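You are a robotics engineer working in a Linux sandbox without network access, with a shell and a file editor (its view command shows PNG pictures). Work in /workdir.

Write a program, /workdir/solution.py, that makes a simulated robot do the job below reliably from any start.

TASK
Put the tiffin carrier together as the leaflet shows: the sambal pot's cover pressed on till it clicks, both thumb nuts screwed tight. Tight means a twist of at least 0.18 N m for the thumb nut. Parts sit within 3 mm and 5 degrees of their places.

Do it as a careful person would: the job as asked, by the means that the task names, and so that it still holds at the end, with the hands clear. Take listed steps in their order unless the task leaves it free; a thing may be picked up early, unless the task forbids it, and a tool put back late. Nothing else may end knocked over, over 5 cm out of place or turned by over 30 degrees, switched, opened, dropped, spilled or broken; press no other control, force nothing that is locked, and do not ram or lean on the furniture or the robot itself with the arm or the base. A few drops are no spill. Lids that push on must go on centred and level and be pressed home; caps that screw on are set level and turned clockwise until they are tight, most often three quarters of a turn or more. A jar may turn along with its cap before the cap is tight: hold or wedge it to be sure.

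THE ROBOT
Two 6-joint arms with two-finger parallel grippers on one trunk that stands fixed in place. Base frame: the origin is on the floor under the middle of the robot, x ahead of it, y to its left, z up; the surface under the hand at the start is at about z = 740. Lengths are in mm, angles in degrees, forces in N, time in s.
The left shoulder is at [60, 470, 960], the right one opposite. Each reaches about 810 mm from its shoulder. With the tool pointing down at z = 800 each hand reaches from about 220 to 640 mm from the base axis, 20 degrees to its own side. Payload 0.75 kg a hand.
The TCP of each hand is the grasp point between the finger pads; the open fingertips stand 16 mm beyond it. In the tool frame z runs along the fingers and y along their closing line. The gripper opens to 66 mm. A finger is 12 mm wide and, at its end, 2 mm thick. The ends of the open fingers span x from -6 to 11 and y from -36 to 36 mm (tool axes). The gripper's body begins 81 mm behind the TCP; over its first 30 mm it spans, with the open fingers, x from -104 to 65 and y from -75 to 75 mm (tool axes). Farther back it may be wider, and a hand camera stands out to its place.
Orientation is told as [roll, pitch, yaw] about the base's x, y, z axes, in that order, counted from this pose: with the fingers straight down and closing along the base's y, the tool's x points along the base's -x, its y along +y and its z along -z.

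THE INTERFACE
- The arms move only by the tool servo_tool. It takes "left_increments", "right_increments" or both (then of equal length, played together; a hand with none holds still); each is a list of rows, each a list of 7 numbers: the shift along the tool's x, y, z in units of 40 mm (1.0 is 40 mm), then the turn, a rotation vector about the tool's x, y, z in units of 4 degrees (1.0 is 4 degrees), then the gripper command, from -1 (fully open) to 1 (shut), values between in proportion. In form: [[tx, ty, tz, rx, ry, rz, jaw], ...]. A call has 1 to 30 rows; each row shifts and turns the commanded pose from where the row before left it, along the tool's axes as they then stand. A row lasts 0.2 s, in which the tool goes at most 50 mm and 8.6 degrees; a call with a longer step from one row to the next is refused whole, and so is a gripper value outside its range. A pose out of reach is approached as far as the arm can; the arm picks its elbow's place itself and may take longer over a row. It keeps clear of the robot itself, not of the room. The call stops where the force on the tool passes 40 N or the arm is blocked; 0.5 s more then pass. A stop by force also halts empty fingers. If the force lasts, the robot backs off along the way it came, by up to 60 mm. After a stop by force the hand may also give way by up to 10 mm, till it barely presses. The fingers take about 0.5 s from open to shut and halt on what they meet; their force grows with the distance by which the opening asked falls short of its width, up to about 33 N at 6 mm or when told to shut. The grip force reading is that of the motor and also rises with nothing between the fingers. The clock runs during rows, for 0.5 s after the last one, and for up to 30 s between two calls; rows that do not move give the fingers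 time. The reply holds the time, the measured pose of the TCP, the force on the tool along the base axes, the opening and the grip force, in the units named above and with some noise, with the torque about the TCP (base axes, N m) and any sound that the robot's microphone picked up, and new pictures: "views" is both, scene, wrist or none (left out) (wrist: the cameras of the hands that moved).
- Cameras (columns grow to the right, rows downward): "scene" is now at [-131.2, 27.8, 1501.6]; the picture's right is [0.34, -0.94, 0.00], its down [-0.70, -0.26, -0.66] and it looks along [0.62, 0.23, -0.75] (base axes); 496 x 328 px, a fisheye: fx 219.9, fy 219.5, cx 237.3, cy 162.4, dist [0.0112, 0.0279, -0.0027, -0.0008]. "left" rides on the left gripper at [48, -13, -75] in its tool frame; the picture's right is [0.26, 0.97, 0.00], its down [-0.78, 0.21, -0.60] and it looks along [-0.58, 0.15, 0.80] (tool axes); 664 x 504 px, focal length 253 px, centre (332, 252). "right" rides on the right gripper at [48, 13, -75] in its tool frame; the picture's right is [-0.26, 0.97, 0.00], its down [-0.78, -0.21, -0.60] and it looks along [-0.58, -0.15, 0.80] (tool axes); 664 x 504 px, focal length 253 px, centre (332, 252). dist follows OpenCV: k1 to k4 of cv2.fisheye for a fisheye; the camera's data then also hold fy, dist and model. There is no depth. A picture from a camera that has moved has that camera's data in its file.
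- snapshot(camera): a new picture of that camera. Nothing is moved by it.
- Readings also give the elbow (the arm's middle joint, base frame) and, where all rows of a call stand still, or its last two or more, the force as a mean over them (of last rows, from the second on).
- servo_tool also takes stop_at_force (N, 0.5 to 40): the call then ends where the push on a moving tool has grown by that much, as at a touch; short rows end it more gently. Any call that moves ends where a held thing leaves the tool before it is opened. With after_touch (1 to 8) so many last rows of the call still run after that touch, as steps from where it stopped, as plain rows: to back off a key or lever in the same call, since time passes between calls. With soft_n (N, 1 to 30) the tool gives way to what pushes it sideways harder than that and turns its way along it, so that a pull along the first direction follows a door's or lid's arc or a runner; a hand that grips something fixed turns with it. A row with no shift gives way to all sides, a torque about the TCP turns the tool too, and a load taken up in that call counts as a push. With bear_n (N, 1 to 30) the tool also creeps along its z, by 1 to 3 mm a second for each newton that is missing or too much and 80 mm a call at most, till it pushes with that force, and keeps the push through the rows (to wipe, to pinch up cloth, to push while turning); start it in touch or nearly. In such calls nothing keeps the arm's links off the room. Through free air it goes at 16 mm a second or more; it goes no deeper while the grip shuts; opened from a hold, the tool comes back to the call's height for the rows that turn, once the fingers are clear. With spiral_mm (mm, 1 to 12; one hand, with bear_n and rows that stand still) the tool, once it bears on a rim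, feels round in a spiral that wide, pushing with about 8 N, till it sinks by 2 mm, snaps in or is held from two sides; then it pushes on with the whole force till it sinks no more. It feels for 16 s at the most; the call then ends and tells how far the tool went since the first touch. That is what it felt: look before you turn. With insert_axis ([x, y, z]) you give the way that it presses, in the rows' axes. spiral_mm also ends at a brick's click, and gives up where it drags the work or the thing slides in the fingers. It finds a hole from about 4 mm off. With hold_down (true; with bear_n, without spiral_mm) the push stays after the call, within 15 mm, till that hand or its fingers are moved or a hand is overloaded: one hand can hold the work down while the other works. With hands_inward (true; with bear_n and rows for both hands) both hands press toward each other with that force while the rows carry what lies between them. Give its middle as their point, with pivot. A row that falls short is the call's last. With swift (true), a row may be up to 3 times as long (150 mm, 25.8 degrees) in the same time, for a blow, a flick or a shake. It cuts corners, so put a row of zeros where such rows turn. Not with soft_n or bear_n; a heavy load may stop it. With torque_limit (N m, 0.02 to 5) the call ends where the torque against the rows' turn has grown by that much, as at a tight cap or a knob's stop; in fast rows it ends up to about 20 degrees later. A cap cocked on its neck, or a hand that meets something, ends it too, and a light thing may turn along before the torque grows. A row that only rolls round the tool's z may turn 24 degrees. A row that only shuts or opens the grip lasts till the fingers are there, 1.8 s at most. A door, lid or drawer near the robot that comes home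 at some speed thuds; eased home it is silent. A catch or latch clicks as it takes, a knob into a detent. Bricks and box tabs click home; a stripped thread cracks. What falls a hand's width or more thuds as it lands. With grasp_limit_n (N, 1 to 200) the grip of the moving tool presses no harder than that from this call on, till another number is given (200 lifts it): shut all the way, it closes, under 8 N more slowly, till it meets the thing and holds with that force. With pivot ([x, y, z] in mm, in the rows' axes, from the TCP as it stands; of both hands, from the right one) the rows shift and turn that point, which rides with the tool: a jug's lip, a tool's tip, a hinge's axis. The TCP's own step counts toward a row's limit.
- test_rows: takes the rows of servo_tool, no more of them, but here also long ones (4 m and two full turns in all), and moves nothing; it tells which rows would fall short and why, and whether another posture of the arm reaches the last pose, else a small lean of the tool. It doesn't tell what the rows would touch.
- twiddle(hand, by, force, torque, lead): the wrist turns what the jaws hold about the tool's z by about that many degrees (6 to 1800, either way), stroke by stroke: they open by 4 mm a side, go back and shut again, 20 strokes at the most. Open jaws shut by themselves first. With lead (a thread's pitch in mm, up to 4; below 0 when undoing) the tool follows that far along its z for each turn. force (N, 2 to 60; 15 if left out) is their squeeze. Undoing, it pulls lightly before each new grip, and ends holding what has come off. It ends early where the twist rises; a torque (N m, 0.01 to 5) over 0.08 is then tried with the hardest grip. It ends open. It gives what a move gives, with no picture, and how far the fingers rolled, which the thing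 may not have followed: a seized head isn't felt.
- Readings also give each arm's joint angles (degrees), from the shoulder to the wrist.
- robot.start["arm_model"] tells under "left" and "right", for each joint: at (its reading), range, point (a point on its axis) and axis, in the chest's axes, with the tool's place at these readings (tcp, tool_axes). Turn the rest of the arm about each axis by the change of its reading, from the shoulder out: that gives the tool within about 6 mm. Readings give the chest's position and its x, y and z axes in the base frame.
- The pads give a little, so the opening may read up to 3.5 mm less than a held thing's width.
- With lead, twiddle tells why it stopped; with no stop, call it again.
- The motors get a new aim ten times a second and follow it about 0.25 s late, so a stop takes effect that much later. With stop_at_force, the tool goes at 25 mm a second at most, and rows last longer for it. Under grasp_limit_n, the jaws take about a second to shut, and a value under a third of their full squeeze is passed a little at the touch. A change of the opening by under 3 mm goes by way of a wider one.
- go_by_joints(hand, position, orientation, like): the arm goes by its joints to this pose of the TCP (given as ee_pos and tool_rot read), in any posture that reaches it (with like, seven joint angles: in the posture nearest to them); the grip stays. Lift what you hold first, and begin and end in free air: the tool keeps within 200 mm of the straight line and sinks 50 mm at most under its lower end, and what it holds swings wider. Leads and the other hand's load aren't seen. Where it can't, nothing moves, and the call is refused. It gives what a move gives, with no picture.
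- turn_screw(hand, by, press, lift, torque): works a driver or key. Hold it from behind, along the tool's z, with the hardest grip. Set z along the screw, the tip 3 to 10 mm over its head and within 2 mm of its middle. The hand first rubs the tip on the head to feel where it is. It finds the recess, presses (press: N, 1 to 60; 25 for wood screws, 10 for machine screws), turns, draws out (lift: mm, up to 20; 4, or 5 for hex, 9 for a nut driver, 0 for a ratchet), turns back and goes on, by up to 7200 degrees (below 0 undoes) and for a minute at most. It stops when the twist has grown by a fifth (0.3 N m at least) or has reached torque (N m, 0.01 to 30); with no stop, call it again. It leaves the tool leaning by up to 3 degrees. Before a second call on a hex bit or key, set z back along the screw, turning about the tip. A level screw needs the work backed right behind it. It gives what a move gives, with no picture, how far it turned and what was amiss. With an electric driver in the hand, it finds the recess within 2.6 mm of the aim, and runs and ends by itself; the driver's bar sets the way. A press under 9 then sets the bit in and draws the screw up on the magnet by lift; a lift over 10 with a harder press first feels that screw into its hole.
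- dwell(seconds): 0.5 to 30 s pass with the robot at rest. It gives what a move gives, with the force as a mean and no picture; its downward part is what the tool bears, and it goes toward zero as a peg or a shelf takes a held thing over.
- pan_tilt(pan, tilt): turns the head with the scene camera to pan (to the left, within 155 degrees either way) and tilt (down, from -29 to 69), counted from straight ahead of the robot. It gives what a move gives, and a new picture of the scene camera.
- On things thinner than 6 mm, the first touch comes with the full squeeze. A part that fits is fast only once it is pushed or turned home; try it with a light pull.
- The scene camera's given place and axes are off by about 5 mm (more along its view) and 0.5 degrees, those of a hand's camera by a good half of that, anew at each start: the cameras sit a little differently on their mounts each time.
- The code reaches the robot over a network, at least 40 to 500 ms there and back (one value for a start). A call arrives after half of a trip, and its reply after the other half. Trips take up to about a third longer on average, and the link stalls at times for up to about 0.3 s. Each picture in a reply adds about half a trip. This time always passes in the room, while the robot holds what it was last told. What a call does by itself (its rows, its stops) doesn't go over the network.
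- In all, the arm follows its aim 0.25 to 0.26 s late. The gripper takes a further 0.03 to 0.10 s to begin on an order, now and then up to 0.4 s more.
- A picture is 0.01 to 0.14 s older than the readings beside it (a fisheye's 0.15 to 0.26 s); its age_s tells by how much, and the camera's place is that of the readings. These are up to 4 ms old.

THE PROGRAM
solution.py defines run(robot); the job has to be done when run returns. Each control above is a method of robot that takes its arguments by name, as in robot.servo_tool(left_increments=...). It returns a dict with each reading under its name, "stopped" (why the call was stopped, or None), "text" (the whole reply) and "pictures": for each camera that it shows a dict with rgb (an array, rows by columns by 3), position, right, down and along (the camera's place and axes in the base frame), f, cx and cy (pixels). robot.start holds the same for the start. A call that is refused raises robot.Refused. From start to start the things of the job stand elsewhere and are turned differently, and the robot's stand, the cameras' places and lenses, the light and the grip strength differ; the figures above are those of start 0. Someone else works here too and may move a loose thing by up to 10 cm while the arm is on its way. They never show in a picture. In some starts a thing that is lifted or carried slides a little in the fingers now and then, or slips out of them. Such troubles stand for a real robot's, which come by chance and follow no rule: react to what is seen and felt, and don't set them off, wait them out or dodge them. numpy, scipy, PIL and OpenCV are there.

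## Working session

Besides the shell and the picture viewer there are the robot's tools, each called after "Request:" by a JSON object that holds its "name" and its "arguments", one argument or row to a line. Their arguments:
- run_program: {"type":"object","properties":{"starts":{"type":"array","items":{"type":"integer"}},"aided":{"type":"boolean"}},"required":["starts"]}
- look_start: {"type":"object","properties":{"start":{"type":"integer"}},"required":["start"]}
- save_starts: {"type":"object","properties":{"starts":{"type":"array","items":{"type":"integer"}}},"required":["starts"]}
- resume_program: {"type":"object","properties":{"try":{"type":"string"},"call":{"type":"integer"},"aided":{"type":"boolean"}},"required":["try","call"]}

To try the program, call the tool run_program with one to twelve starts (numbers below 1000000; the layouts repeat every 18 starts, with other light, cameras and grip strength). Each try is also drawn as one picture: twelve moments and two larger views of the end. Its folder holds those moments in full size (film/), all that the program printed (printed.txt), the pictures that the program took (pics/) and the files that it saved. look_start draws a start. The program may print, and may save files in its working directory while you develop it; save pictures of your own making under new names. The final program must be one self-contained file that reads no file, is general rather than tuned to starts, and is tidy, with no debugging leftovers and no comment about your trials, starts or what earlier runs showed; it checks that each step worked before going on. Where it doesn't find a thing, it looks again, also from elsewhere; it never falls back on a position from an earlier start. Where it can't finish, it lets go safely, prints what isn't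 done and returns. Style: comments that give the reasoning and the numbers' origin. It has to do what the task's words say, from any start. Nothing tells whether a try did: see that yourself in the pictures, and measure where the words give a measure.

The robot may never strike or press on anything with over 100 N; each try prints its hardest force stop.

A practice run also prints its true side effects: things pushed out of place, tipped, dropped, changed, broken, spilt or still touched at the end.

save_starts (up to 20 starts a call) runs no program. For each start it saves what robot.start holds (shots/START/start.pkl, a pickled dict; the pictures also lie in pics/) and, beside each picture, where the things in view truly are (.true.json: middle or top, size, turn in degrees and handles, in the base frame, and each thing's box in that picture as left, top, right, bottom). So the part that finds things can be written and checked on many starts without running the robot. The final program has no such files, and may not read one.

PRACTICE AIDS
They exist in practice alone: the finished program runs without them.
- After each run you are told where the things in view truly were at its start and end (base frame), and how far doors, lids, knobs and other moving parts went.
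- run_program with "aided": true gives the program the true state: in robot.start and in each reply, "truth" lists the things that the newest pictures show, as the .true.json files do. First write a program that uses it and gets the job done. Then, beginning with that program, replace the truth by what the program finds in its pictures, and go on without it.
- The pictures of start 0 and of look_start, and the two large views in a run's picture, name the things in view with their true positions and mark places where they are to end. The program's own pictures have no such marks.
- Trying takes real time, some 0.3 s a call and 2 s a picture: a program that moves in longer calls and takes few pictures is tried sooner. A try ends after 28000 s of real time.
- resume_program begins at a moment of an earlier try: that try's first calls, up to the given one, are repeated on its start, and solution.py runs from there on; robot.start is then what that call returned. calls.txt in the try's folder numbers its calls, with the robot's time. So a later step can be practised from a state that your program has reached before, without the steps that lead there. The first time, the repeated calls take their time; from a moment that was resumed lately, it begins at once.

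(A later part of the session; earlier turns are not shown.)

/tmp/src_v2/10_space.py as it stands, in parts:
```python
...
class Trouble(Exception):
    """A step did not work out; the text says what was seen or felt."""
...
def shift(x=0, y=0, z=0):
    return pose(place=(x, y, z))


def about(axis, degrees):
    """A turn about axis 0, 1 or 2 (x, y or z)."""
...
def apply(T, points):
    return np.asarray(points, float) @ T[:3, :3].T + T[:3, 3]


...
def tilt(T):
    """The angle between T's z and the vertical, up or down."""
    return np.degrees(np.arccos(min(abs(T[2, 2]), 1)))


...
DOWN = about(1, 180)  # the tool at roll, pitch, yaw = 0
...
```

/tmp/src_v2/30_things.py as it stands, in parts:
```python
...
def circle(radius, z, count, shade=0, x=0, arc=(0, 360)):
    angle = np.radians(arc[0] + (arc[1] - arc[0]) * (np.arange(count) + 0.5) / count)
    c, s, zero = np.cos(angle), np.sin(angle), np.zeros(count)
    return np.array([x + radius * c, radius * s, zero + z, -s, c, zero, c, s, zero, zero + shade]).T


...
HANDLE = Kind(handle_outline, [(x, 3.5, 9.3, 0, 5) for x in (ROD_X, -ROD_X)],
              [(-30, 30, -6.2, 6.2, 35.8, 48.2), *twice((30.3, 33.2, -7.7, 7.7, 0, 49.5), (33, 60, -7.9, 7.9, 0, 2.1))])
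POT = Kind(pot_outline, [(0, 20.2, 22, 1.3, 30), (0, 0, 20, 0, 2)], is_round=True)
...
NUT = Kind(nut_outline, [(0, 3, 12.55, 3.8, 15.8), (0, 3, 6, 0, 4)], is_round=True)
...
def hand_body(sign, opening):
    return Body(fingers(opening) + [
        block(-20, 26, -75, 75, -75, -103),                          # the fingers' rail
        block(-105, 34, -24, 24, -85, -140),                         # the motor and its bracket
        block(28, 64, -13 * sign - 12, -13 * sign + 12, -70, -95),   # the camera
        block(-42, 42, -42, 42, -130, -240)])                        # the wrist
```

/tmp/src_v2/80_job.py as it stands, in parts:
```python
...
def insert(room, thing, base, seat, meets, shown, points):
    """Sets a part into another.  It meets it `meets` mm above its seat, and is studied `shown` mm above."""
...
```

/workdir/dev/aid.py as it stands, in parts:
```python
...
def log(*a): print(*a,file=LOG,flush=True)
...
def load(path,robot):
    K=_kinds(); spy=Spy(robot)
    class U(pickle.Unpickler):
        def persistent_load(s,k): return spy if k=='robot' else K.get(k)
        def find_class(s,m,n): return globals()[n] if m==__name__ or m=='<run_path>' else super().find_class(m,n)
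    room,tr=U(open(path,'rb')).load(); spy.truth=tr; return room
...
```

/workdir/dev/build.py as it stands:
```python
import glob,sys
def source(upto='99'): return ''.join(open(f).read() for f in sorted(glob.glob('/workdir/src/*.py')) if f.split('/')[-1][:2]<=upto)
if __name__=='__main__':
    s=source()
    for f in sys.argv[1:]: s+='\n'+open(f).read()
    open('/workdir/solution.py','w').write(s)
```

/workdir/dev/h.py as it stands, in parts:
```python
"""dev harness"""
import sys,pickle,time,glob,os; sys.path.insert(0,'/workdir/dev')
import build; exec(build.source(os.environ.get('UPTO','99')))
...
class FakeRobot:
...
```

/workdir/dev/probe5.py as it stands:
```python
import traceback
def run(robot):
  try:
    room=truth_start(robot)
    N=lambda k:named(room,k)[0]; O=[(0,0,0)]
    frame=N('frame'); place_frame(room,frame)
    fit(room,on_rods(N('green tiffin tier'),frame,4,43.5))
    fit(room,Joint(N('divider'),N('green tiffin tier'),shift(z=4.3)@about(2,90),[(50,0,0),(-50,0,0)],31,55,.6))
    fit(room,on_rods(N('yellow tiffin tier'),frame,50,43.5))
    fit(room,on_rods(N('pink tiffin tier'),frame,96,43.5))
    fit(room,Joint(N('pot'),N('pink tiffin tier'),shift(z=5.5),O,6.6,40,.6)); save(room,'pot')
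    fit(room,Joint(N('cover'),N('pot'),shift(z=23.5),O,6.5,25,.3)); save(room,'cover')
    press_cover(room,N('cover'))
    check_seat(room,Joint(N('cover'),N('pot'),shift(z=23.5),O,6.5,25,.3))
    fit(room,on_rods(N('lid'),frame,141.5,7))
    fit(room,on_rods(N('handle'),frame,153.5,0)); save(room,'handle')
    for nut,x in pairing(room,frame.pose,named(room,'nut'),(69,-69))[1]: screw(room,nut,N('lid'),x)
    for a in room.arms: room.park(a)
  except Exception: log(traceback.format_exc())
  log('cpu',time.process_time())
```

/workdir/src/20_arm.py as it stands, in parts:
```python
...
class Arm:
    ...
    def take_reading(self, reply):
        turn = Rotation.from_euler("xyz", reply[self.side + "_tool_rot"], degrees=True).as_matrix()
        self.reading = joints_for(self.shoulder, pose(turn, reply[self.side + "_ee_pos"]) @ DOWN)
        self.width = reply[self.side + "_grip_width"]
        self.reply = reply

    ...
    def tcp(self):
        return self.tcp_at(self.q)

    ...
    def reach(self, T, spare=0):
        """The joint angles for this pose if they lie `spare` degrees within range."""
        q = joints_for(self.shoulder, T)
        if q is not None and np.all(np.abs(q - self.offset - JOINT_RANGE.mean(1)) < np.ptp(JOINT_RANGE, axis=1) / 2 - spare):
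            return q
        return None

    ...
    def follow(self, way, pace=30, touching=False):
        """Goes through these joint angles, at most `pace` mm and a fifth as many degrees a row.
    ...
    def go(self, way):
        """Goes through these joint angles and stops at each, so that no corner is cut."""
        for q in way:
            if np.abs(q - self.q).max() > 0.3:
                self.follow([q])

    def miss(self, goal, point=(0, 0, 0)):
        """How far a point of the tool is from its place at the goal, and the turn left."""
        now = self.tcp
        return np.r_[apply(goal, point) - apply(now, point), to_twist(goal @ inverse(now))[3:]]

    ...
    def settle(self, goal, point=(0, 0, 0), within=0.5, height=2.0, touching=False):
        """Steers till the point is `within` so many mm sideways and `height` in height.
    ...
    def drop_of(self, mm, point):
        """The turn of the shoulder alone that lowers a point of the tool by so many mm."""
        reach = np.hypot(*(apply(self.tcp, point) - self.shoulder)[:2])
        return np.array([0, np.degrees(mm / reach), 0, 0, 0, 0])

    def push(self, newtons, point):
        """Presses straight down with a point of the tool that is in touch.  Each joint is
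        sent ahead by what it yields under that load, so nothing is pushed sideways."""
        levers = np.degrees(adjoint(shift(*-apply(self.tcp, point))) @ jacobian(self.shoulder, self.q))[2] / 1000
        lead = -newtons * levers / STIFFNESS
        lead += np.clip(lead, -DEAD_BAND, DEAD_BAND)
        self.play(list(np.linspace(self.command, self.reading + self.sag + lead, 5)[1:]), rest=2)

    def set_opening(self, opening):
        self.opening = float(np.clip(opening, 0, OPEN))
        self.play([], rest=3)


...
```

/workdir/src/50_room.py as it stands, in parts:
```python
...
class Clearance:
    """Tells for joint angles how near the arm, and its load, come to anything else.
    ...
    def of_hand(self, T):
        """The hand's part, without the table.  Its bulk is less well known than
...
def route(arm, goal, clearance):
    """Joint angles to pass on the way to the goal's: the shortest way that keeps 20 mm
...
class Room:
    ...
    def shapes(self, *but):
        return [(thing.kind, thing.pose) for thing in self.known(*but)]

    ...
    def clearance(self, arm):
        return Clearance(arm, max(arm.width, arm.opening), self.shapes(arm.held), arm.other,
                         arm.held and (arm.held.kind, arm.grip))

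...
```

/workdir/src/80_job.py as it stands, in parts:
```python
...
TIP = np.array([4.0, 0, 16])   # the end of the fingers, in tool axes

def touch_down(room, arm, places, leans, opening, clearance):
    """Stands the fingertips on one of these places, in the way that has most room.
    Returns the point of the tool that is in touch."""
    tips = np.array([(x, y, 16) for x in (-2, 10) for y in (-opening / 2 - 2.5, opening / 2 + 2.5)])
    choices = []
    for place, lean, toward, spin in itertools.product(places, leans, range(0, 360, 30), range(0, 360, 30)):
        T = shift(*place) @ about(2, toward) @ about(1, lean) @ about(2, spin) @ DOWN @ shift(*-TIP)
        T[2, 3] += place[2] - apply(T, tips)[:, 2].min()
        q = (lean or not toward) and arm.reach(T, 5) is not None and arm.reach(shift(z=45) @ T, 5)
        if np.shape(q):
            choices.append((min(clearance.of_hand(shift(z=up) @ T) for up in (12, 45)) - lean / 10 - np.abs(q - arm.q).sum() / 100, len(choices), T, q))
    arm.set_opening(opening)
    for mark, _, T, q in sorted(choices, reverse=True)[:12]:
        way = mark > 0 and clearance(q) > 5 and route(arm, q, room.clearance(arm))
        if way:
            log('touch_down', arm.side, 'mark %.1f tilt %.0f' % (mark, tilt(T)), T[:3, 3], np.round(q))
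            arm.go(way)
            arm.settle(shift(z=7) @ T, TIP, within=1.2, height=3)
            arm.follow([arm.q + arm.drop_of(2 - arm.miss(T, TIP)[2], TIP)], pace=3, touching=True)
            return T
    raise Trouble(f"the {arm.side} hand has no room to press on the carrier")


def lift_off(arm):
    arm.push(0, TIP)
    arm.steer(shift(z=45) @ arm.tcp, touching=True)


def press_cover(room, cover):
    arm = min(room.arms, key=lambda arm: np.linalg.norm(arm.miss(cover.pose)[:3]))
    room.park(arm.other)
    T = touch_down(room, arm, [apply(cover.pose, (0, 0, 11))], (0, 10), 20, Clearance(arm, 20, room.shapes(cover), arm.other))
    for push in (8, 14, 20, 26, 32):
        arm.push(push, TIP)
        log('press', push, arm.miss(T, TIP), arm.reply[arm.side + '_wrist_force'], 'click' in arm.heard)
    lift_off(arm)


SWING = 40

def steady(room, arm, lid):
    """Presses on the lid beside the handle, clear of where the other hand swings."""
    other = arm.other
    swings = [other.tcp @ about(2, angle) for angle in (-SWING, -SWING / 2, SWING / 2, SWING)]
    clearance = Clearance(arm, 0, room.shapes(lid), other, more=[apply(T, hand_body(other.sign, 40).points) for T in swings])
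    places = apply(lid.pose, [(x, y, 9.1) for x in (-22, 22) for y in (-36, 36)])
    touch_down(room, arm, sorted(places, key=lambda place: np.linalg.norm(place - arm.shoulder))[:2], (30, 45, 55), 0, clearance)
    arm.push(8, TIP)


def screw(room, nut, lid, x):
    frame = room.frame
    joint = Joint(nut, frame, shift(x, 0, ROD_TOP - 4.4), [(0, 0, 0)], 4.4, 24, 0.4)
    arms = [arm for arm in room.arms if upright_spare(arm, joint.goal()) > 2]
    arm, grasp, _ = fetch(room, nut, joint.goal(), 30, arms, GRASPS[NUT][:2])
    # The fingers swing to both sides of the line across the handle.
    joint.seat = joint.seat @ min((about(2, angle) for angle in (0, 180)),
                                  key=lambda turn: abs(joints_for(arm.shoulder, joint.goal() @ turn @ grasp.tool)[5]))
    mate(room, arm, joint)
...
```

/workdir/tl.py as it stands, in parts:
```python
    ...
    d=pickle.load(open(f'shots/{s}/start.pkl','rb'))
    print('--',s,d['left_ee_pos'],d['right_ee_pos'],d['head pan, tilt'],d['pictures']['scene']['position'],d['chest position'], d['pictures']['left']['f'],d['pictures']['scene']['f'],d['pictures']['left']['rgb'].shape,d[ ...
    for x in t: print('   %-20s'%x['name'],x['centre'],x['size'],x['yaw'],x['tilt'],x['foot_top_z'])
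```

```bash
cd /workdir; python3 - <<'EOF'
p='src/80_job.py'; s=open(p).read()
old=s[s.index('def touch_down'):s.index('def lift_off')]
new='''def touch_down(room, arm, places, leans, opening, clearance):
    """Stands the fingertips on one of these places.  Of the ways to lean the hand, drawn
    by lot, it takes one with much room.  Returns the tool's pose at the touch."""
    tips = np.array([(x, y, 16) for x in (-2, 10) for y in (-opening / 2 - 2.5, opening / 2 + 2.5)])
    choices = []
    for place, (lean, toward, spin) in zip(itertools.cycle(places), room.rng.uniform((leans[0], 0, 0), (leans[1], 360, 360), (3000, 3))):
        T = shift(*place) @ about(2, toward) @ about(1, lean) @ about(2, spin) @ DOWN @ shift(*-TIP)
        T[2, 3] += place[2] - apply(T, tips)[:, 2].min()
        q = arm.reach(shift(z=45) @ T, 5)
        if q is not None and arm.reach(T, 5) is not None:
            gap = min(clearance.of_hand(T), clearance.of_hand(shift(z=45) @ T), 25)
            if gap > 5:
                choices.append((gap - lean / 10 - np.abs(q - arm.q).sum() / 100, T, q))
    arm.set_opening(opening)
    for mark, T, q in sorted(choices, key=lambda choice: -choice[0])[:15]:
        way = clearance(q) > 5 and route(arm, q, room.clearance(arm))
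        if way:
            log('touch_down', arm.side, 'mark %.1f tilt %.0f' % (mark, tilt(T)), T[:3, 3], np.round(q))
            arm.go(way)
            arm.settle(shift(z=7) @ T, TIP, within=1.2, height=3)
            arm.follow([arm.q + arm.drop_of(2 - arm.miss(T, TIP)[2], TIP)], pace=3, touching=True)
            return T
    raise Trouble(f"the {arm.side} hand has no room to press on the carrier")


'''
s=s.replace(old,new)
s=s.replace("(0, 10), 20, Clearance(arm, 20, room.shapes(cover), arm.other))","(0, 10), 20, Clearance(arm, 20, room.shapes(cover, *[t for t in room.things if t.kind is POT]), arm.other))")
old=s[s.index('def steady'):s.index('def screw')]
new='''def steady(room, arm, lid):
    """Presses on the lid beside the handle, clear of where the other hand swings."""
    other = arm.other
    swings = [apply(other.tcp @ about(2, SWING * part), hand_body(other.sign, 33).points) for part in (-1, -0.5, 0.5, 1)]
    below = [thing for thing in room.fitted if thing.kind not in (HANDLE, NUT)]
    places = apply(lid.pose, circle(43, 9.1, 12)[[1, 2, 3, 4, 7, 8, 9, 10], :3])
    touch_down(room, arm, places, (30, 62), 0, Clearance(arm, 0, room.shapes(*below), other, more=swings))
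    arm.push(8, TIP)


'''
s=s.replace(old,new)
open(p,'w').write(s)
EOF
(timeout 550 python3 dev/dry.py dev/probe5.py 2 & timeout 550 python3 dev/dry.py dev/probe5.py 5; wait); grep "touch_down" /tmp/dry_[25].txt | cut -c1-200; python3 dev/build.py dev/aid.py dev/probe5.py
```

```text
5 107s 265 calls ["site [330.  70. 740.] 35.0 ['thumb nut']", 'aside thumb nut [490. 320. 744.] left'] ['File "<string>", line 1738, in run', 'Trouble: there is no place to move the tiffin handle to']
2 133s 524 calls ["site [330. -10. 740.] -25.000000000000004 ['pink tiffin tier']", 'aside pink tiffin tier [ 490. -220.  744.] right', 'aside thumb nut [ 450. -200.  744.] right'] []
/tmp/dry_2.txt:touch_down right mark 23.0 tilt 0 [333.65 -11.65 892.05] [ 59.  39. -35.   0.  87.  84.]
/tmp/dry_2.txt:touch_down left mark 16.2 tilt 62 [367.75  29.82 907.03] [-37.  52. -43. -58. 102. 110.]
/tmp/dry_2.txt:touch_down left mark 17.6 tilt 62 [341.22  47.05 900.89] [-41.  16.  23. -90.  41.   9.]
/tmp/dry_5.txt:touch_down right mark 18.6 tilt 10 [328.17  71.32 894.36] [ 63.  52. -59.   1.  87. -39.]
```

Request:
{"name": "run_program", "arguments": {
  "starts": [0,1,2,3,4,6,7,8],
  "aided": true
}}

```text
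start 0: the program ran to its end; ended at 204 s after 120 calls; force stops 0; side effects: tiffin divider is still touched; picture: runs/016_start0/film.png
truly, at the start (base frame, mm): tiffin frame middle [485.0, -21.0, 824.0], turned -161.0 degrees; green tiffin tier middle [394.0, 317.0, 770.0], turned 161.0 degrees; yellow tiffin tier middle [583.0, 332.0, 770.0], turned 177.0 degrees; pink tiffin tier middle [445.0, -245.0, 769.0], turned 180.0 degrees; tier divider middle [423.0, 204.0, 762.0], turned -88.0 degrees; sambal pot middle [555.0, 179.0, 759.0], turned 168.0 degrees; tiffin lid middle [445.0, -405.0, 757.0], turned 180.0 degrees; tiffin handle middle [637.0, -333.0, 769.0], turned 34.0 degrees; sambal pot cover middle [628.0, -93.0, 746.0], turned 173.0 degrees; thumb nut middle [328.0, 175.0, 748.0], turned 121.0 degrees; thumb nut middle [313.0, -237.0, 748.0], turned -114.0 degrees; black tier tray middle [490.0, 286.0, 747.0], turned -88.0 degrees
truly, at the end (base frame, mm): tiffin frame middle [335.0, 2.0, 824.0], turned -146.0 degrees; green tiffin tier middle [336.0, 2.0, 770.0], turned 34.0 degrees; yellow tiffin tier middle [583.0, 332.0, 770.0], turned 177.0 degrees; pink tiffin tier middle [445.0, -245.0, 769.0], turned 180.0 degrees; tier divider middle [395.0, 109.0, 825.0], turned -117.0 degrees; sambal pot middle [555.0, 179.0, 759.0], turned 168.0 degrees; tiffin lid middle [445.0, -405.0, 757.0], turned 180.0 degrees; tiffin handle middle [637.0, -333.0, 769.0], turned 34.0 degrees; sambal pot cover middle [628.0, -93.0, 746.0], turned 173.0 degrees; thumb nut middle [328.0, 175.0, 748.0], turned 121.0 degrees; black tier tray middle [490.0, 286.0, 747.0], turned -88.0 degrees; tiffin leaflet middle [780.0, -40.0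, 873.0], turned -90.0 degrees

start 1: the program ran to its end; ended at 307 s after 151 calls; force stops 0; side effects: tiffin divider is still touched; picture: runs/016_start1/film.png
truly, at the start (base frame, mm): tiffin frame middle [489.0, -38.0, 824.0], turned 142.0 degrees; green tiffin tier middle [390.0, 331.0, 769.0], turned 83.0 degrees; yellow tiffin tier middle [532.0, 315.0, 769.0], turned -89.0 degrees; pink tiffin tier middle [395.0, -245.0, 769.0], turned -180.0 degrees; tier divider middle [391.0, 173.0, 762.0], turned -89.0 degrees; sambal pot middle [307.0, 37.0, 755.0], turned -161.0 degrees; tiffin lid middle [362.0, -401.0, 757.0], turned -173.0 degrees; tiffin handle middle [616.0, -328.0, 769.0], turned 34.0 degrees; sambal pot cover middle [315.0, -112.0, 746.0], turned 137.0 degrees; thumb nut middle [624.0, 302.0, 748.0], turned -134.0 degrees; thumb nut middle [277.0, -218.0, 748.0], turned 0.0 degrees; black lid tray middle [450.0, -330.0, 745.0], turned -90.0 degrees; tiffin leaflet middle [730.0, -40.0, 873.0], turned -90.0 degrees; black tier tray middle [460.0, 254.0, 747.0], turned -89.0 degrees
truly, at the end (base frame, mm): tiffin frame middle [452.0, -56.0, 824.0], turned -174.0 degrees; green tiffin tier middle [452.0, -56.0, 770.0], turned -174.0 degrees; yellow tiffin tier middle [532.0, 315.0, 769.0], turned -89.0 degrees; pink tiffin tier middle [395.0, -245.0, 769.0], turned -180.0 degrees; tier divider middle [371.0, 67.0, 814.0], turned -166.0 degrees; sambal pot middle [451.0, 240.0, 759.0], turned 19.0 degrees; tiffin lid middle [362.0, -401.0, 757.0], turned -173.0 degrees; tiffin handle middle [616.0, -328.0, 769.0], turned 34.0 degrees; sambal pot cover middle [315.0, -112.0, 746.0], turned 137.0 degrees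; thumb nut middle [624.0, 302.0, 748.0], turned -134.0 degrees; black tier tray middle [460.0, 254.0, 747.0], turned -89.0 degrees; tiffin leaflet middle [730.0, -40.0, 873.0], turned -90.0 degrees; black lid tray middle [450.0, -330.0, 745.0], turned -90.0 degrees

start 2: the program ran to its end; ended at 1109 s after 615 calls; force stops 0; side effects: tiffin lid is still touched; tiffin nut1 is still touched; picture: runs/016_start2/film.png
truly, at the start (base frame, mm): tiffin frame middle [496.0, 44.0, 824.0], turned -92.0 degrees; green tiffin tier middle [391.0, 407.0, 769.0], turned -90.0 degrees; yellow tiffin tier middle [555.0, 368.0, 769.0], turned 167.0 degrees; pink tiffin tier middle [332.0, 46.0, 765.0], turned 120.0 degrees; tier divider middle [394.0, 267.0, 762.0], turned -90.0 degrees; sambal pot middle [341.0, 218.0, 759.0], turned 177.0 degrees; tiffin lid middle [438.0, -351.0, 757.0], turned -179.0 degrees; tiffin handle middle [682.0, -347.0, 766.0], turned -86.0 degrees; sambal pot cover middle [608.0, -338.0, 750.0], turned -127.0 degrees; thumb nut middle [624.0, -39.0, 748.0], turned -26.0 degrees; thumb nut middle [361.0, -207.0, 752.0], turned 92.0 degrees; black tier tray middle [464.0, 347.0, 747.0], turned -90.0 degrees; black lid tray middle [492.0, -275.0, 745.0], turned -89.0 degrees
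truly, at the end (base frame, mm): tiffin frame middle [332.0, -19.0, 824.0], turned -23.0 degrees; green tiffin tier middle [332.0, -20.0, 770.0], turned 157.0 degrees; yellow tiffin tier middle [332.0, -20.0, 816.0], turned 157.0 degrees; pink tiffin tier middle [332.0, -19.0, 862.0], turned 157.0 degrees; tiffin lid middle [332.0, -19.0, 895.0], turned 157.0 degrees; tiffin handle middle [333.0, -19.0, 918.0], turned -23.0 degrees; thumb nut middle [269.0, 8.0, 906.0], turned -83.0 degrees; black lid tray middle [492.0, -275.0, 745.0], turned -89.0 degrees; black tier tray middle [465.0, 347.0, 747.0], turned -90.0 degrees; tiffin leaflet middle [780.0, -4.0, 873.0], turned -86.0 degrees

start 3: the program ran to its end; ended at 546 s after 292 calls; force stops 0; side effects: tiffin divider is still touched; picture: runs/016_start3/film.png
truly, at the start (base frame, mm): tiffin frame middle [458.0, -64.0, 824.0], turned -90.0 degrees; green tiffin tier middle [341.0, 323.0, 769.0], turned -92.0 degrees; yellow tiffin tier middle [504.0, 349.0, 769.0], turned 93.0 degrees; pink tiffin tier middle [376.0, -267.0, 769.0], turned 179.0 degrees; tier divider middle [338.0, 183.0, 762.0], turned -92.0 degrees; sambal pot middle [582.0, -9.0, 755.0], turned -112.0 degrees; tiffin lid middle [389.0, -427.0, 757.0], turned 156.0 degrees; tiffin handle middle [705.0, -366.0, 766.0], turned 87.0 degrees; sambal pot cover middle [339.0, -76.0, 746.0], turned -94.0 degrees; thumb nut middle [355.0, 8.0, 748.0], turned 28.0 degrees; thumb nut middle [588.0, -151.0, 748.0], turned -134.0 degrees; black lid tray middle [430.0, -354.0, 745.0], turned -91.0 degrees; black tier tray middle [412.0, 260.0, 747.0], turned -92.0 degrees
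truly, at the end (base frame, mm): tiffin frame middle [334.0, -16.0, 824.0], turned -151.0 degrees; green tiffin tier middle [334.0, -18.0, 770.0], turned 29.0 degrees; yellow tiffin tier middle [508.0, 372.0, 769.0], turned 85.0 degrees; pink tiffin tier middle [376.0, -267.0, 769.0], turned 179.0 degrees; tier divider middle [252.0, 149.0, 765.0], turned -85.0 degrees; sambal pot middle [582.0, -9.0, 755.0], turned -112.0 degrees; tiffin lid middle [389.0, -427.0, 757.0], turned 156.0 degrees; tiffin handle middle [705.0, -366.0, 766.0], turned 87.0 degrees; thumb nut middle [588.0, -151.0, 748.0], turned -134.0 degrees; black tier tray middle [404.0, 299.0, 747.0], turned -101.0 degrees; tiffin leaflet middle [732.0, -9.0, 873.0], turned -93.0 degrees

start 4: the program ran to its end; ended at 1336 s after 784 calls; force stops 0; side effects: tiffin nut2 is still touched; picture: runs/016_start4/film.png
truly, at the start (base frame, mm): tiffin frame middle [431.0, -37.0, 824.0], turned -75.0 degrees; green tiffin tier middle [364.0, 316.0, 769.0], turned -82.0 degrees; yellow tiffin tier middle [507.0, 315.0, 769.0], turned 100.0 degrees; pink tiffin tier middle [403.0, -237.0, 769.0], turned 178.0 degrees; tier divider middle [386.0, 178.0, 762.0], turned -82.0 degrees; sambal pot middle [485.0, 166.0, 759.0], turned 35.0 degrees; tiffin lid middle [438.0, -416.0, 757.0], turned 70.0 degrees; tiffin handle middle [604.0, -440.0, 769.0], turned 137.0 degrees; sambal pot cover middle [581.0, -197.0, 750.0], turned 160.0 degrees; thumb nut middle [329.0, 130.0, 752.0], turned 94.0 degrees; thumb nut middle [323.0, -106.0, 748.0], turned 155.0 degrees; black lid tray middle [456.0, -324.0, 745.0], turned -92.0 degrees; tiffin leaflet middle [731.0, -53.0,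 873.0], turned -91.0 degrees; black tier tray middle [445.0, 267.0, 747.0], turned -82.0 degrees
truly, at the end (base frame, mm): tiffin frame middle [327.0, -1.0, 824.0], turned -147.0 degrees; green tiffin tier middle [327.0, 0.0, 770.0], turned 33.0 degrees; yellow tiffin tier middle [327.0, -1.0, 816.0], turned -148.0 degrees; pink tiffin tier middle [327.0, -2.0, 862.0], turned -147.0 degrees; tiffin lid middle [327.0, -2.0, 896.0], turned 33.0 degrees; tiffin handle middle [326.0, -2.0, 920.0], turned -147.0 degrees; thumb nut middle [329.0, 130.0, 752.0], turned 94.0 degrees; thumb nut middle [269.0, -38.0, 906.0], turned -144.0 degrees; black tier tray middle [445.0, 267.0, 747.0], turned -82.0 degrees; black lid tray middle [453.0, -325.0, 745.0], turned -92.0 degrees; tiffin leaflet middle [731.0, -53.0, 873.0], turned -91.0 degrees

start 6: the program ran to its end; ended at 49 s after 34 calls; force stops 0; side effects: none; picture: runs/016_start6/film.png
truly, at the start (base frame, mm): tiffin frame middle [455.0, -40.0, 824.0], turned -90.0 degrees; green tiffin tier middle [367.0, 336.0, 769.0], turned 10.0 degrees; yellow tiffin tier middle [528.0, 304.0, 769.0], turned -94.0 degrees; pink tiffin tier middle [321.0, -50.0, 765.0], turned 90.0 degrees; tier divider middle [376.0, 173.0, 762.0], turned -94.0 degrees; sambal pot middle [558.0, 28.0, 755.0], turned 52.0 degrees; tiffin lid middle [349.0, -399.0, 757.0], turned 113.0 degrees; tiffin handle middle [582.0, -449.0, 769.0], turned -176.0 degrees; sambal pot cover middle [502.0, -273.0, 750.0], turned -20.0 degrees; thumb nut middle [310.0, 136.0, 752.0], turned -168.0 degrees; thumb nut middle [742.0, -287.0, 748.0], turned -134.0 degrees; black lid tray middle [440.0, -342.0, 745.0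], turned -93.0 degrees; black tier tray middle [451.0, 249.0, 747.0], turned -94.0 degrees
truly, at the end (base frame, mm): tiffin frame middle [455.0, -40.0, 824.0], turned -90.0 degrees; green tiffin tier middle [367.0, 336.0, 769.0], turned 10.0 degrees; yellow tiffin tier middle [528.0, 304.0, 769.0], turned -94.0 degrees; pink tiffin tier middle [321.0, -50.0, 765.0], turned 90.0 degrees; tier divider middle [376.0, 173.0, 762.0], turned -94.0 degrees; sambal pot middle [558.0, 28.0, 755.0], turned 52.0 degrees; tiffin lid middle [349.0, -399.0, 757.0], turned 113.0 degrees; tiffin handle middle [582.0, -449.0, 769.0], turned -176.0 degrees; sambal pot cover middle [502.0, -273.0, 750.0], turned -20.0 degrees; thumb nut middle [742.0, -287.0, 748.0], turned -134.0 degrees; black lid tray middle [440.0, -342.0, 745.0], turned -93.0 degrees; black tier tray middle [451.0, 249.0, 747.0], turned -94.0 degrees

start 7: the program ran to its end; ended at 299 s after 151 calls; force stops 0; side effects: tiffin divider is still touched; picture: runs/016_start7/film.png
truly, at the start (base frame, mm): tiffin frame middle [492.0, 24.0, 824.0], turned -95.0 degrees; green tiffin tier middle [436.0, 413.0, 769.0], turned -95.0 degrees; yellow tiffin tier middle [581.0, 399.0, 769.0], turned -95.0 degrees; pink tiffin tier middle [472.0, -211.0, 770.0], turned -176.0 degrees; tier divider middle [426.0, 273.0, 762.0], turned -95.0 degrees; sambal pot middle [620.0, 268.0, 759.0], turned 111.0 degrees; tiffin lid middle [398.0, -410.0, 757.0], turned -170.0 degrees; tiffin handle middle [570.0, -384.0, 770.0], turned 54.0 degrees; sambal pot cover middle [365.0, 12.0, 746.0], turned 94.0 degrees; thumb nut middle [370.0, 314.0, 752.0], turned 175.0 degrees; thumb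 nut middle [608.0, -99.0, 748.0], turned -27.0 degrees; black tier tray middle [503.0, 346.0, 747.0], turned -95.0 degrees
truly, at the end (base frame, mm): tiffin frame middle [331.0, -1.0, 824.0], turned -145.0 degrees; green tiffin tier middle [332.0, -2.0, 770.0], turned 35.0 degrees; yellow tiffin tier middle [581.0, 399.0, 769.0], turned -95.0 degrees; pink tiffin tier middle [472.0, -211.0, 770.0], turned -176.0 degrees; tier divider middle [450.0, 203.0, 830.0], turned -112.0 degrees; sambal pot middle [620.0, 267.0, 759.0], turned 111.0 degrees; tiffin handle middle [570.0, -384.0, 770.0], turned 54.0 degrees; sambal pot cover middle [291.0, 176.0, 746.0], turned 90.0 degrees; thumb nut middle [370.0, 314.0, 752.0], turned 175.0 degrees; black tier tray middle [503.0, 346.0, 747.0], turned -95.0 degrees; tiffin leaflet middle [781.0, 45.0, 873.0], turned -90.0 degrees

start 8: the program ran to its end; ended at 227 s after 109 calls; force stops 1, the hardest at 40 N; side effects: tiffin divider is still touched; picture: runs/016_start8/film.png
truly, at the start (base frame, mm): tiffin frame middle [369.0, -22.0, 824.0], turned -142.0 degrees; green tiffin tier middle [339.0, 357.0, 769.0], turned -94.0 degrees; yellow tiffin tier middle [509.0, 383.0, 770.0], turned 23.0 degrees; pink tiffin tier middle [330.0, -237.0, 769.0], turned 144.0 degrees; tier divider middle [334.0, 217.0, 762.0], turned -94.0 degrees; sambal pot middle [432.0, 163.0, 759.0], turned -138.0 degrees; tiffin lid middle [386.0, -399.0, 757.0], turned -172.0 degrees; tiffin handle middle [611.0, -380.0, 769.0], turned 25.0 degrees; sambal pot cover middle [690.0, -283.0, 746.0], turned 81.0 degrees; thumb nut middle [520.0, 142.0, 752.0], turned -147.0 degrees; thumb nut middle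 [545.0, -310.0, 752.0], turned 66.0 degrees; black lid tray middle [430.0, -317.0, 745.0], turned -82.0 degrees; black tier tray middle [409.0, 292.0, 747.0], turned -94.0 degrees
truly, at the end (base frame, mm): tiffin frame middle [328.0, 5.0, 824.0], turned -145.0 degrees; green tiffin tier middle [328.0, 4.0, 770.0], turned 35.0 degrees; yellow tiffin tier middle [509.0, 383.0, 770.0], turned 23.0 degrees; pink tiffin tier middle [330.0, -237.0, 769.0], turned 144.0 degrees; tier divider middle [375.0, 189.0, 828.0], turned -48.0 degrees; sambal pot middle [432.0, 163.0, 759.0], turned -138.0 degrees; tiffin lid middle [386.0, -399.0, 757.0], turned -172.0 degrees; tiffin handle middle [611.0, -380.0, 769.0], turned 25.0 degrees; sambal pot cover middle [690.0, -283.0, 746.0], turned 81.0 degrees; black tier tray middle [409.0, 292.0, 747.0], turned -94.0 degrees; tiffin leaflet middle [729.0, 4.0, 873.0], turned -90.0 degrees
```

```bash
cd /workdir; for s in 0 1 3 6 7 8; do echo == $s; grep -v "view \|look " runs/016_start$s/log.txt | grep -v '^  File\|^    [a-z~^]' | tail -14 | cut -c1-200; done
```

```text
== 0
  measured blur 1.22 true [423.0, 204.0, 762.0] yaw -88.0 tilt 0 | est [421.6 201.8 762.8] yaw 1.7 tilt 0.1
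pick tier divider left miss [ 0.01  0.49 -0.74 -0.09  0.12 -0.09] [-43.  29.  18.  20.  34. -60.]
   width 1.8 33.1
  measured blur 1.50 true [423.0, 203.0, 836.0] yaw -88.0 tilt 0 | est [421.4 202.8 835.1] yaw 1.6 tilt 0.7
TEXT 116 ['left hand out of reach, approached as far as the arm can: row 7 (row 7: the arm would meet the other arm; short by 13.0 mm and 4.0 degrees)']
TEXT 117 ['left hand out of reach, approached as far as the arm can: row 12 (row 12: the arm would meet the other arm; short by 6.0 mm and 1.0 degrees)']
TEXT 118 ['right hand out of reach, approached as far as the arm can: row 1 (row 1: the arm would meet the other arm; short by 16.0 mm and 3.0 degrees)']
Traceback (most recent call last):
Refused: row 1 steps farther than a row can; nothing moved

cpu 21.570086375
== 1
   in hand at [-1.35  0.11 -0.59 -1.34 -0.82  0.23]
  measured blur 0.36 true [351.0, -6.0, 770.0] yaw 134.0 tilt 0 | est [349.9  -3.6 768.4] yaw 133.7 tilt 0.6 true [350.0, -6.0, 824.0] yaw 134.0 tilt 0 | est [348.7  -3.9 824.7] yaw 133.7 tilt 0.2
SEAT green tiffin tier [-0.85 -0.99 -1.81 -0.38  0.53  0.06] true [351.0, -6.0, 770.0] yaw 134.0 tilt 0 | est [349.9  -3.6 768.4] yaw 133.7 tilt 0.6
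fetch tier divider left [-16.   0.  26.] 1.8900000000000001
  measured blur 1.11 true [391.0, 173.0, 762.0] yaw -89.0 tilt 0 | est [389.3 176.3 763.1] yaw 0.5 tilt 0.9
pick tier divider left miss [ 0.19  0.19 -0.43  0.22  0.09  0.38] [-49.  28.  21.  23.  33. -67.]
   width 1.8 32.9
  measured blur 1.87 true [392.0, 174.0, 835.0] yaw -89.0 tilt 0 | est [391.8 175.3 832.4] yaw 1.5 tilt 3.5
TEXT 135 ['left hand out of reach, approached as far as the arm can: row 17 (row 17: the arm would meet the other arm; short by 3.0 mm and 2.0 degrees)']
TEXT 136 ['left hand out of reach, approached as far as the arm can: row 25 (row 25: the arm would meet the other arm; short by 4.0 mm and 2.0 degrees)']
Traceback (most recent call last):
<run_path>.Trouble: the green tiffin tier is not to be seen where it should be

cpu 28.585200991
== 3
TEXT 256 ["left hand out of reach, approached as far as the arm can: row 2 (row 2: the arm would meet the robot's body; short by 8.0 mm and 3.0 degrees)"]
TEXT 258 ["left hand out of reach, approached as far as the arm can: row 2 (row 2: the arm would meet the robot's body; short by 10.0 mm and 5.0 degrees)"]
TEXT 260 ["left hand out of reach, approached as far as the arm can: row 2 (row 2: the arm would meet the robot's body; short by 5.0 mm and 3.0 degrees)"]
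   settled [  93.17 -162.4    46.08    6.02  -13.23  -68.93]
TEXT 262 ["left hand out of reach, approached as far as the arm can: row 3 (row 3: the arm would meet the robot's body; short by 17.0 mm and 8.0 degrees)"]
   entered [ 104.08 -149.93   38.12    8.87  -14.81  -82.86]
   ARM [-225.41   30.55  -46.91 -137.78  -67.11  -29.34]
   SEEN [-227.74   36.35  -37.28 -136.75  -63.24  -36.56]
TEXT 280 ["left hand out of reach, approached as far as the arm can: row 1 (row 1: the arm would meet the robot's body; short by 15.0 mm and 7.0 degrees)"]
TEXT 281 ["left hand out of reach, approached as far as the arm can: row 1 (row 1: the arm would meet the robot's body; short by 16.0 mm and 2.0 degrees)"]
Traceback (most recent call last):
<run_path>.Trouble: the green tiffin tier is not to be seen where it should be

cpu 53.068605311
== 6
17 match 0.90 misfit 1.2 [-0.88  0.31  0.19  2.86  0.01 -0.85  2.44  2.52  0.87] [ 0.42  0.15  0.4  -1.11 -0.52  1.11 -1.26  1.04  5.13]
site [330.   0. 740.] -35.0 ['pink tiffin tier']
Traceback (most recent call last):
<run_path>.Trouble: there is no place to move the pink tiffin tier to

cpu 5.989304452
== 7
   in hand at [-0.34 -0.49  0.27 -0.34 -0.27  0.2 ]
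  measured blur 0.32 true [332.0, -2.0, 770.0] yaw 35.0 tilt 0 | est [330.7   2.3 768.4] yaw 35.1 tilt 0.6 true [331.0, -1.0, 824.0] yaw -145.0 tilt 0 | est [330.5   2.1 824.6] yaw 35.3 tilt 0.2
SEAT green tiffin tier [ 0.59  0.4  -1.71  0.53 -0.18 -0.16] true [332.0, -2.0, 770.0] yaw 35.0 tilt 0 | est [330.7   2.3 768.4] yaw 35.1 tilt 0.6
fetch tier divider left [-16.   0.  26.] 1.8900000000000001
  measured blur 1.13 true [426.0, 273.0, 762.0] yaw -95.0 tilt 0 | est [426.4 273.7 762.8] yaw -5.5 tilt 0.3
pick tier divider left miss [-0.37 -0.15 -0.19 -0.25  0.06  0.29] [-32.  23.  29.  16.  25. -40.]
   width 1.7 33.1
  measured blur 1.47 true [426.0, 271.0, 836.0] yaw -96.0 tilt 1 | est [427.9 273.8 836. ] yaw -5.8 tilt 1.4
TEXT 151 ['left hand out of reach, approached as far as the arm can: row 7 (row 7: the arm would meet the other arm; short by 11.0 mm and 2.0 degrees)', 'stops so far: 1', 'stopped in row 8 (left hand
Traceback (most recent call last):
<run_path>.Trouble: the left arm was stopped: stopped in row 8 (left hand): the arm was blocked (hand on the other arm); the commanded pose is now the measured one

cpu 25.575140327
== 8
   in hand at [-0.01 -0.9   0.34 -0.01 -0.79  0.31]
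  measured blur 0.34 true [328.0, 4.0, 770.0] yaw 35.0 tilt 0 | est [329.3   3.9 769. ] yaw 35.2 tilt 0.5 true [328.0, 5.0, 824.0] yaw -145.0 tilt 0 | est [329.4   4.7 824. ] yaw -144.7 tilt 0.1
SEAT green tiffin tier [-0.4  -0.58 -0.5   0.51 -0.14 -0.11] true [328.0, 4.0, 770.0] yaw 35.0 tilt 0 | est [329.3   3.9 769. ] yaw 35.2 tilt 0.5
fetch tier divider left [-16.   0.  26.] 1.8900000000000001
  measured blur 1.07 true [334.0, 217.0, 762.0] yaw -94.0 tilt 0 | est [335.5 216.8 762.5] yaw 176.4 tilt 0.3
pick tier divider left miss [ 0.02  0.26 -0.26 -0.05 -0.02  0.04] [-37.  33.  11.  -9.  59. 152.]
   width 1.8 32.6
  measured blur 1.28 true [335.0, 216.0, 836.0] yaw -93.0 tilt 0 | est [338.3 215.3 836.8] yaw 177.0 tilt 0.3
TEXT 109 ['stops so far: 1, the hardest at 40 N', 'stopped in row 10 (left hand): the force on the tool passed its limit at 40 N (the readings are from after the stop) (hand on the other arm); the com
Traceback (most recent call last):
<run_path>.Trouble: the left arm was stopped: stopped in row 10 (left hand): the force on the tool passed its limit at 40 N (the readings are from after the stop) (hand on the other arm); the commande

cpu 17.021947725
```

```bash
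cd /workdir; cat > /tmp/t2.py <<'EOF'
import sys,re; sys.path.insert(0,'/workdir/dev')
from h import *
room=Room(FakeRobot(pickle.load(open('/workdir/shots/0/start.pkl','rb'))))
def reply(run,n):
    l=[l for l in open(f'/workdir/runs/{run}/text.txt') if l.startswith(f'{n} ')][0]; d={}
    for k,v in re.findall(r'\| ([a-z_ ]+): (\[[^\]]*\]|[-0-9.]+)',l): d[k]=eval(v)
    return d
for run,ns in (('016_start0',(112,113,115,116,117,118)),('016_start1',(134,135,136)),('016_start7',(149,151)),('016_start8',(107,109))):
    for n in ns:
        d=reply(run,n)
        if 'left_ee_pos' not in d: continue
        for a in room.arms: a.take_reading(d)
        L,R=room.arms; cl=Clearance(L,L.width,[],R); cr=Clearance(R,R.width,[],L)
        print(run,n,L.q.round(),R.q.round(),L.tcp[:3,3].round(),R.tcp[:3,3].round(),'L %.0f/%.0f R %.0f/%.0f'%(cl(L.q),cl.of_hand(L.tcp),cr(R.q),cr.of_hand(R.tcp)))
EOF
python3 /tmp/t2.py; grep -h "TEXT" runs/016_start[234]/log.txt | cut -c1-220 | head -40; for s in 0 7 8; do grep -n "view\|look" runs/016_start$s/log.txt | tail -6 | cut -c1-170; done
```

```text
TEXT 409 ['heard: snap']
TEXT 615 ['stopped in row 12 (right hand): the held thing left the tool; the commanded pose is now the measured one']
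TEXT 182 ['left hand out of reach, approached as far as the arm can: row 4 (row 4: the arm would meet the other arm; short by 16.0 mm and 4.0 degrees)']
TEXT 183 ['left hand out of reach, approached as far as the arm can: row 22 (row 22: the arm would meet the other arm; short by 7.0 mm and 2.0 degrees)']
TEXT 221 ["left hand out of reach, approached as far as the arm can: row 1 (row 1: the arm would meet the robot's body; short by 10.0 mm and 5.0 degrees)"]
TEXT 244 ["left hand out of reach, approached as far as the arm can: row 3 (row 3: the arm would meet the robot's body; short by 4.0 mm and 2.0 degrees)"]
TEXT 246 ["left hand out of reach, approached as far as the arm can: row 4 (row 4: the arm would meet the robot's body; short by 16.0 mm and 8.0 degrees)"]
TEXT 247 ["left hand out of reach, approached as far as the arm can: row 1 (row 1: the arm would meet the robot's body; short by 12.0 mm and 8.0 degrees)"]
TEXT 249 ["left hand out of reach, approached as far as the arm can: row 4 (row 4: the arm would meet the robot's body; short by 5.0 mm and 2.0 degrees)"]
TEXT 250 ["left hand out of reach, approached as far as the arm can: row 1 (row 1: the arm would meet the robot's body; short by 13.0 mm and 7.0 degrees)"]
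TEXT 252 ["left hand out of reach, approached as far as the arm can: row 3 (row 3: the arm would meet the robot's body; short by 20.0 mm and 7.0 degrees)"]
TEXT 254 ["left hand out of reach, approached as far as the arm can: row 2 (row 2: the arm would meet the robot's body; short by 12.0 mm and 5.0 degrees)"]
TEXT 256 ["left hand out of reach, approached as far as the arm can: row 2 (row 2: the arm would meet the robot's body; short by 8.0 mm and 3.0 degrees)"]
TEXT 258 ["left hand out of reach, approached as far as the arm can: row 2 (row 2: the arm would meet the robot's body; short by 10.0 mm and 5.0 degrees)"]
TEXT 260 ["left hand out of reach, approached as far as the arm can: row 2 (row 2: the arm would meet the robot's body; short by 5.0 mm and 3.0 degrees)"]
TEXT 262 ["left hand out of reach, approached as far as the arm can: row 3 (row 3: the arm would meet the robot's body; short by 17.0 mm and 8.0 degrees)"]
TEXT 280 ["left hand out of reach, approached as far as the arm can: row 1 (row 1: the arm would meet the robot's body; short by 15.0 mm and 7.0 degrees)"]
TEXT 281 ["left hand out of reach, approached as far as the arm can: row 1 (row 1: the arm would meet the robot's body; short by 16.0 mm and 2.0 degrees)"]
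TEXT 543 ['heard: snap']
TEXT 784 ['stopped in row 12 (right hand): the held thing left the tool; the commanded pose is now the measured one']
101:   view right blur 5.69 -> 2.27 moves
103:   look 32 right green tiffin tier match 0.00 share 0.00  sd 2.2
104:   look 32 right green tiffin tier match 0.00 share 0.00  sd 2.2
105:   look 32 right tier divider match 0.95 share 0.51 [ -1.14  -0.86  -4.14 -11.83   1.83   3.2 ] sd 4.7
106:   view right blur 3.17 -> 1.26 moves
118:    room.measure(arm.held, bases, points, within, [arm.other], views)
105:   look 34 right green tiffin tier match 0.85 share 0.78 [-1.26 -0.92 -0.08 -0.82  0.15 -0.06] sd 0.9
109:   view left blur 3.14 -> 1.52 stays
110:   look 35 left tier divider match 0.90 share 1.00 [-0.07  0.62  1.36 -0.18  0.38 -0.46] sd 3.1
112:   look 36 left tier divider match 0.83 share 1.00 [-0.48 -0.16  0.62  0.17  0.06  0.02] sd 1.2
115:   view right blur 4.88 -> 2.57 moves
116:   look 37 right tier divider match 0.98 share 0.81 [ 2.6  -1.24  2.49 -0.93 -0.47 -0.6 ] sd 4.7
79:   look 28 right green tiffin tier match 0.78 share 0.80 [ 0.13 -0.12 -0.57 -0.52  0.04  0.06] sd 0.9
83:   view left blur 3.14 -> 1.61 stays
84:   look 29 left tier divider match 0.92 share 1.00 [-1.84  0.02 -0.12 -0.26  0.33  0.38] sd 3.1
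86:   look 30 left tier divider match 0.90 share 1.00 [ 0.5  -0.24 -0.41 -0.13 -0.16 -0.1 ] sd 1.2
89:   view right blur 4.88 -> 2.31 moves
90:   look 31 right tier divider match 0.96 share 0.69 [-3.8   1.67  3.7   0.32  0.23  0.38] sd 4.6Traceback (most recent call last):
  File "/tmp/t2.py", line 10, in <module>
    d=reply(run,n)
  File "/tmp/t2.py", line 6, in reply
    for k,v in re.findall(r'\| ([a-z_ ]+): (\[[^\]]*\]|[-0-9.]+)',l): d[k]=eval(v)
                                                                           ~~~~^^^
  File "<string>", line 1
    [[1.0, 0.0, 0.0]
    ^
SyntaxError: '[' was never closed
```

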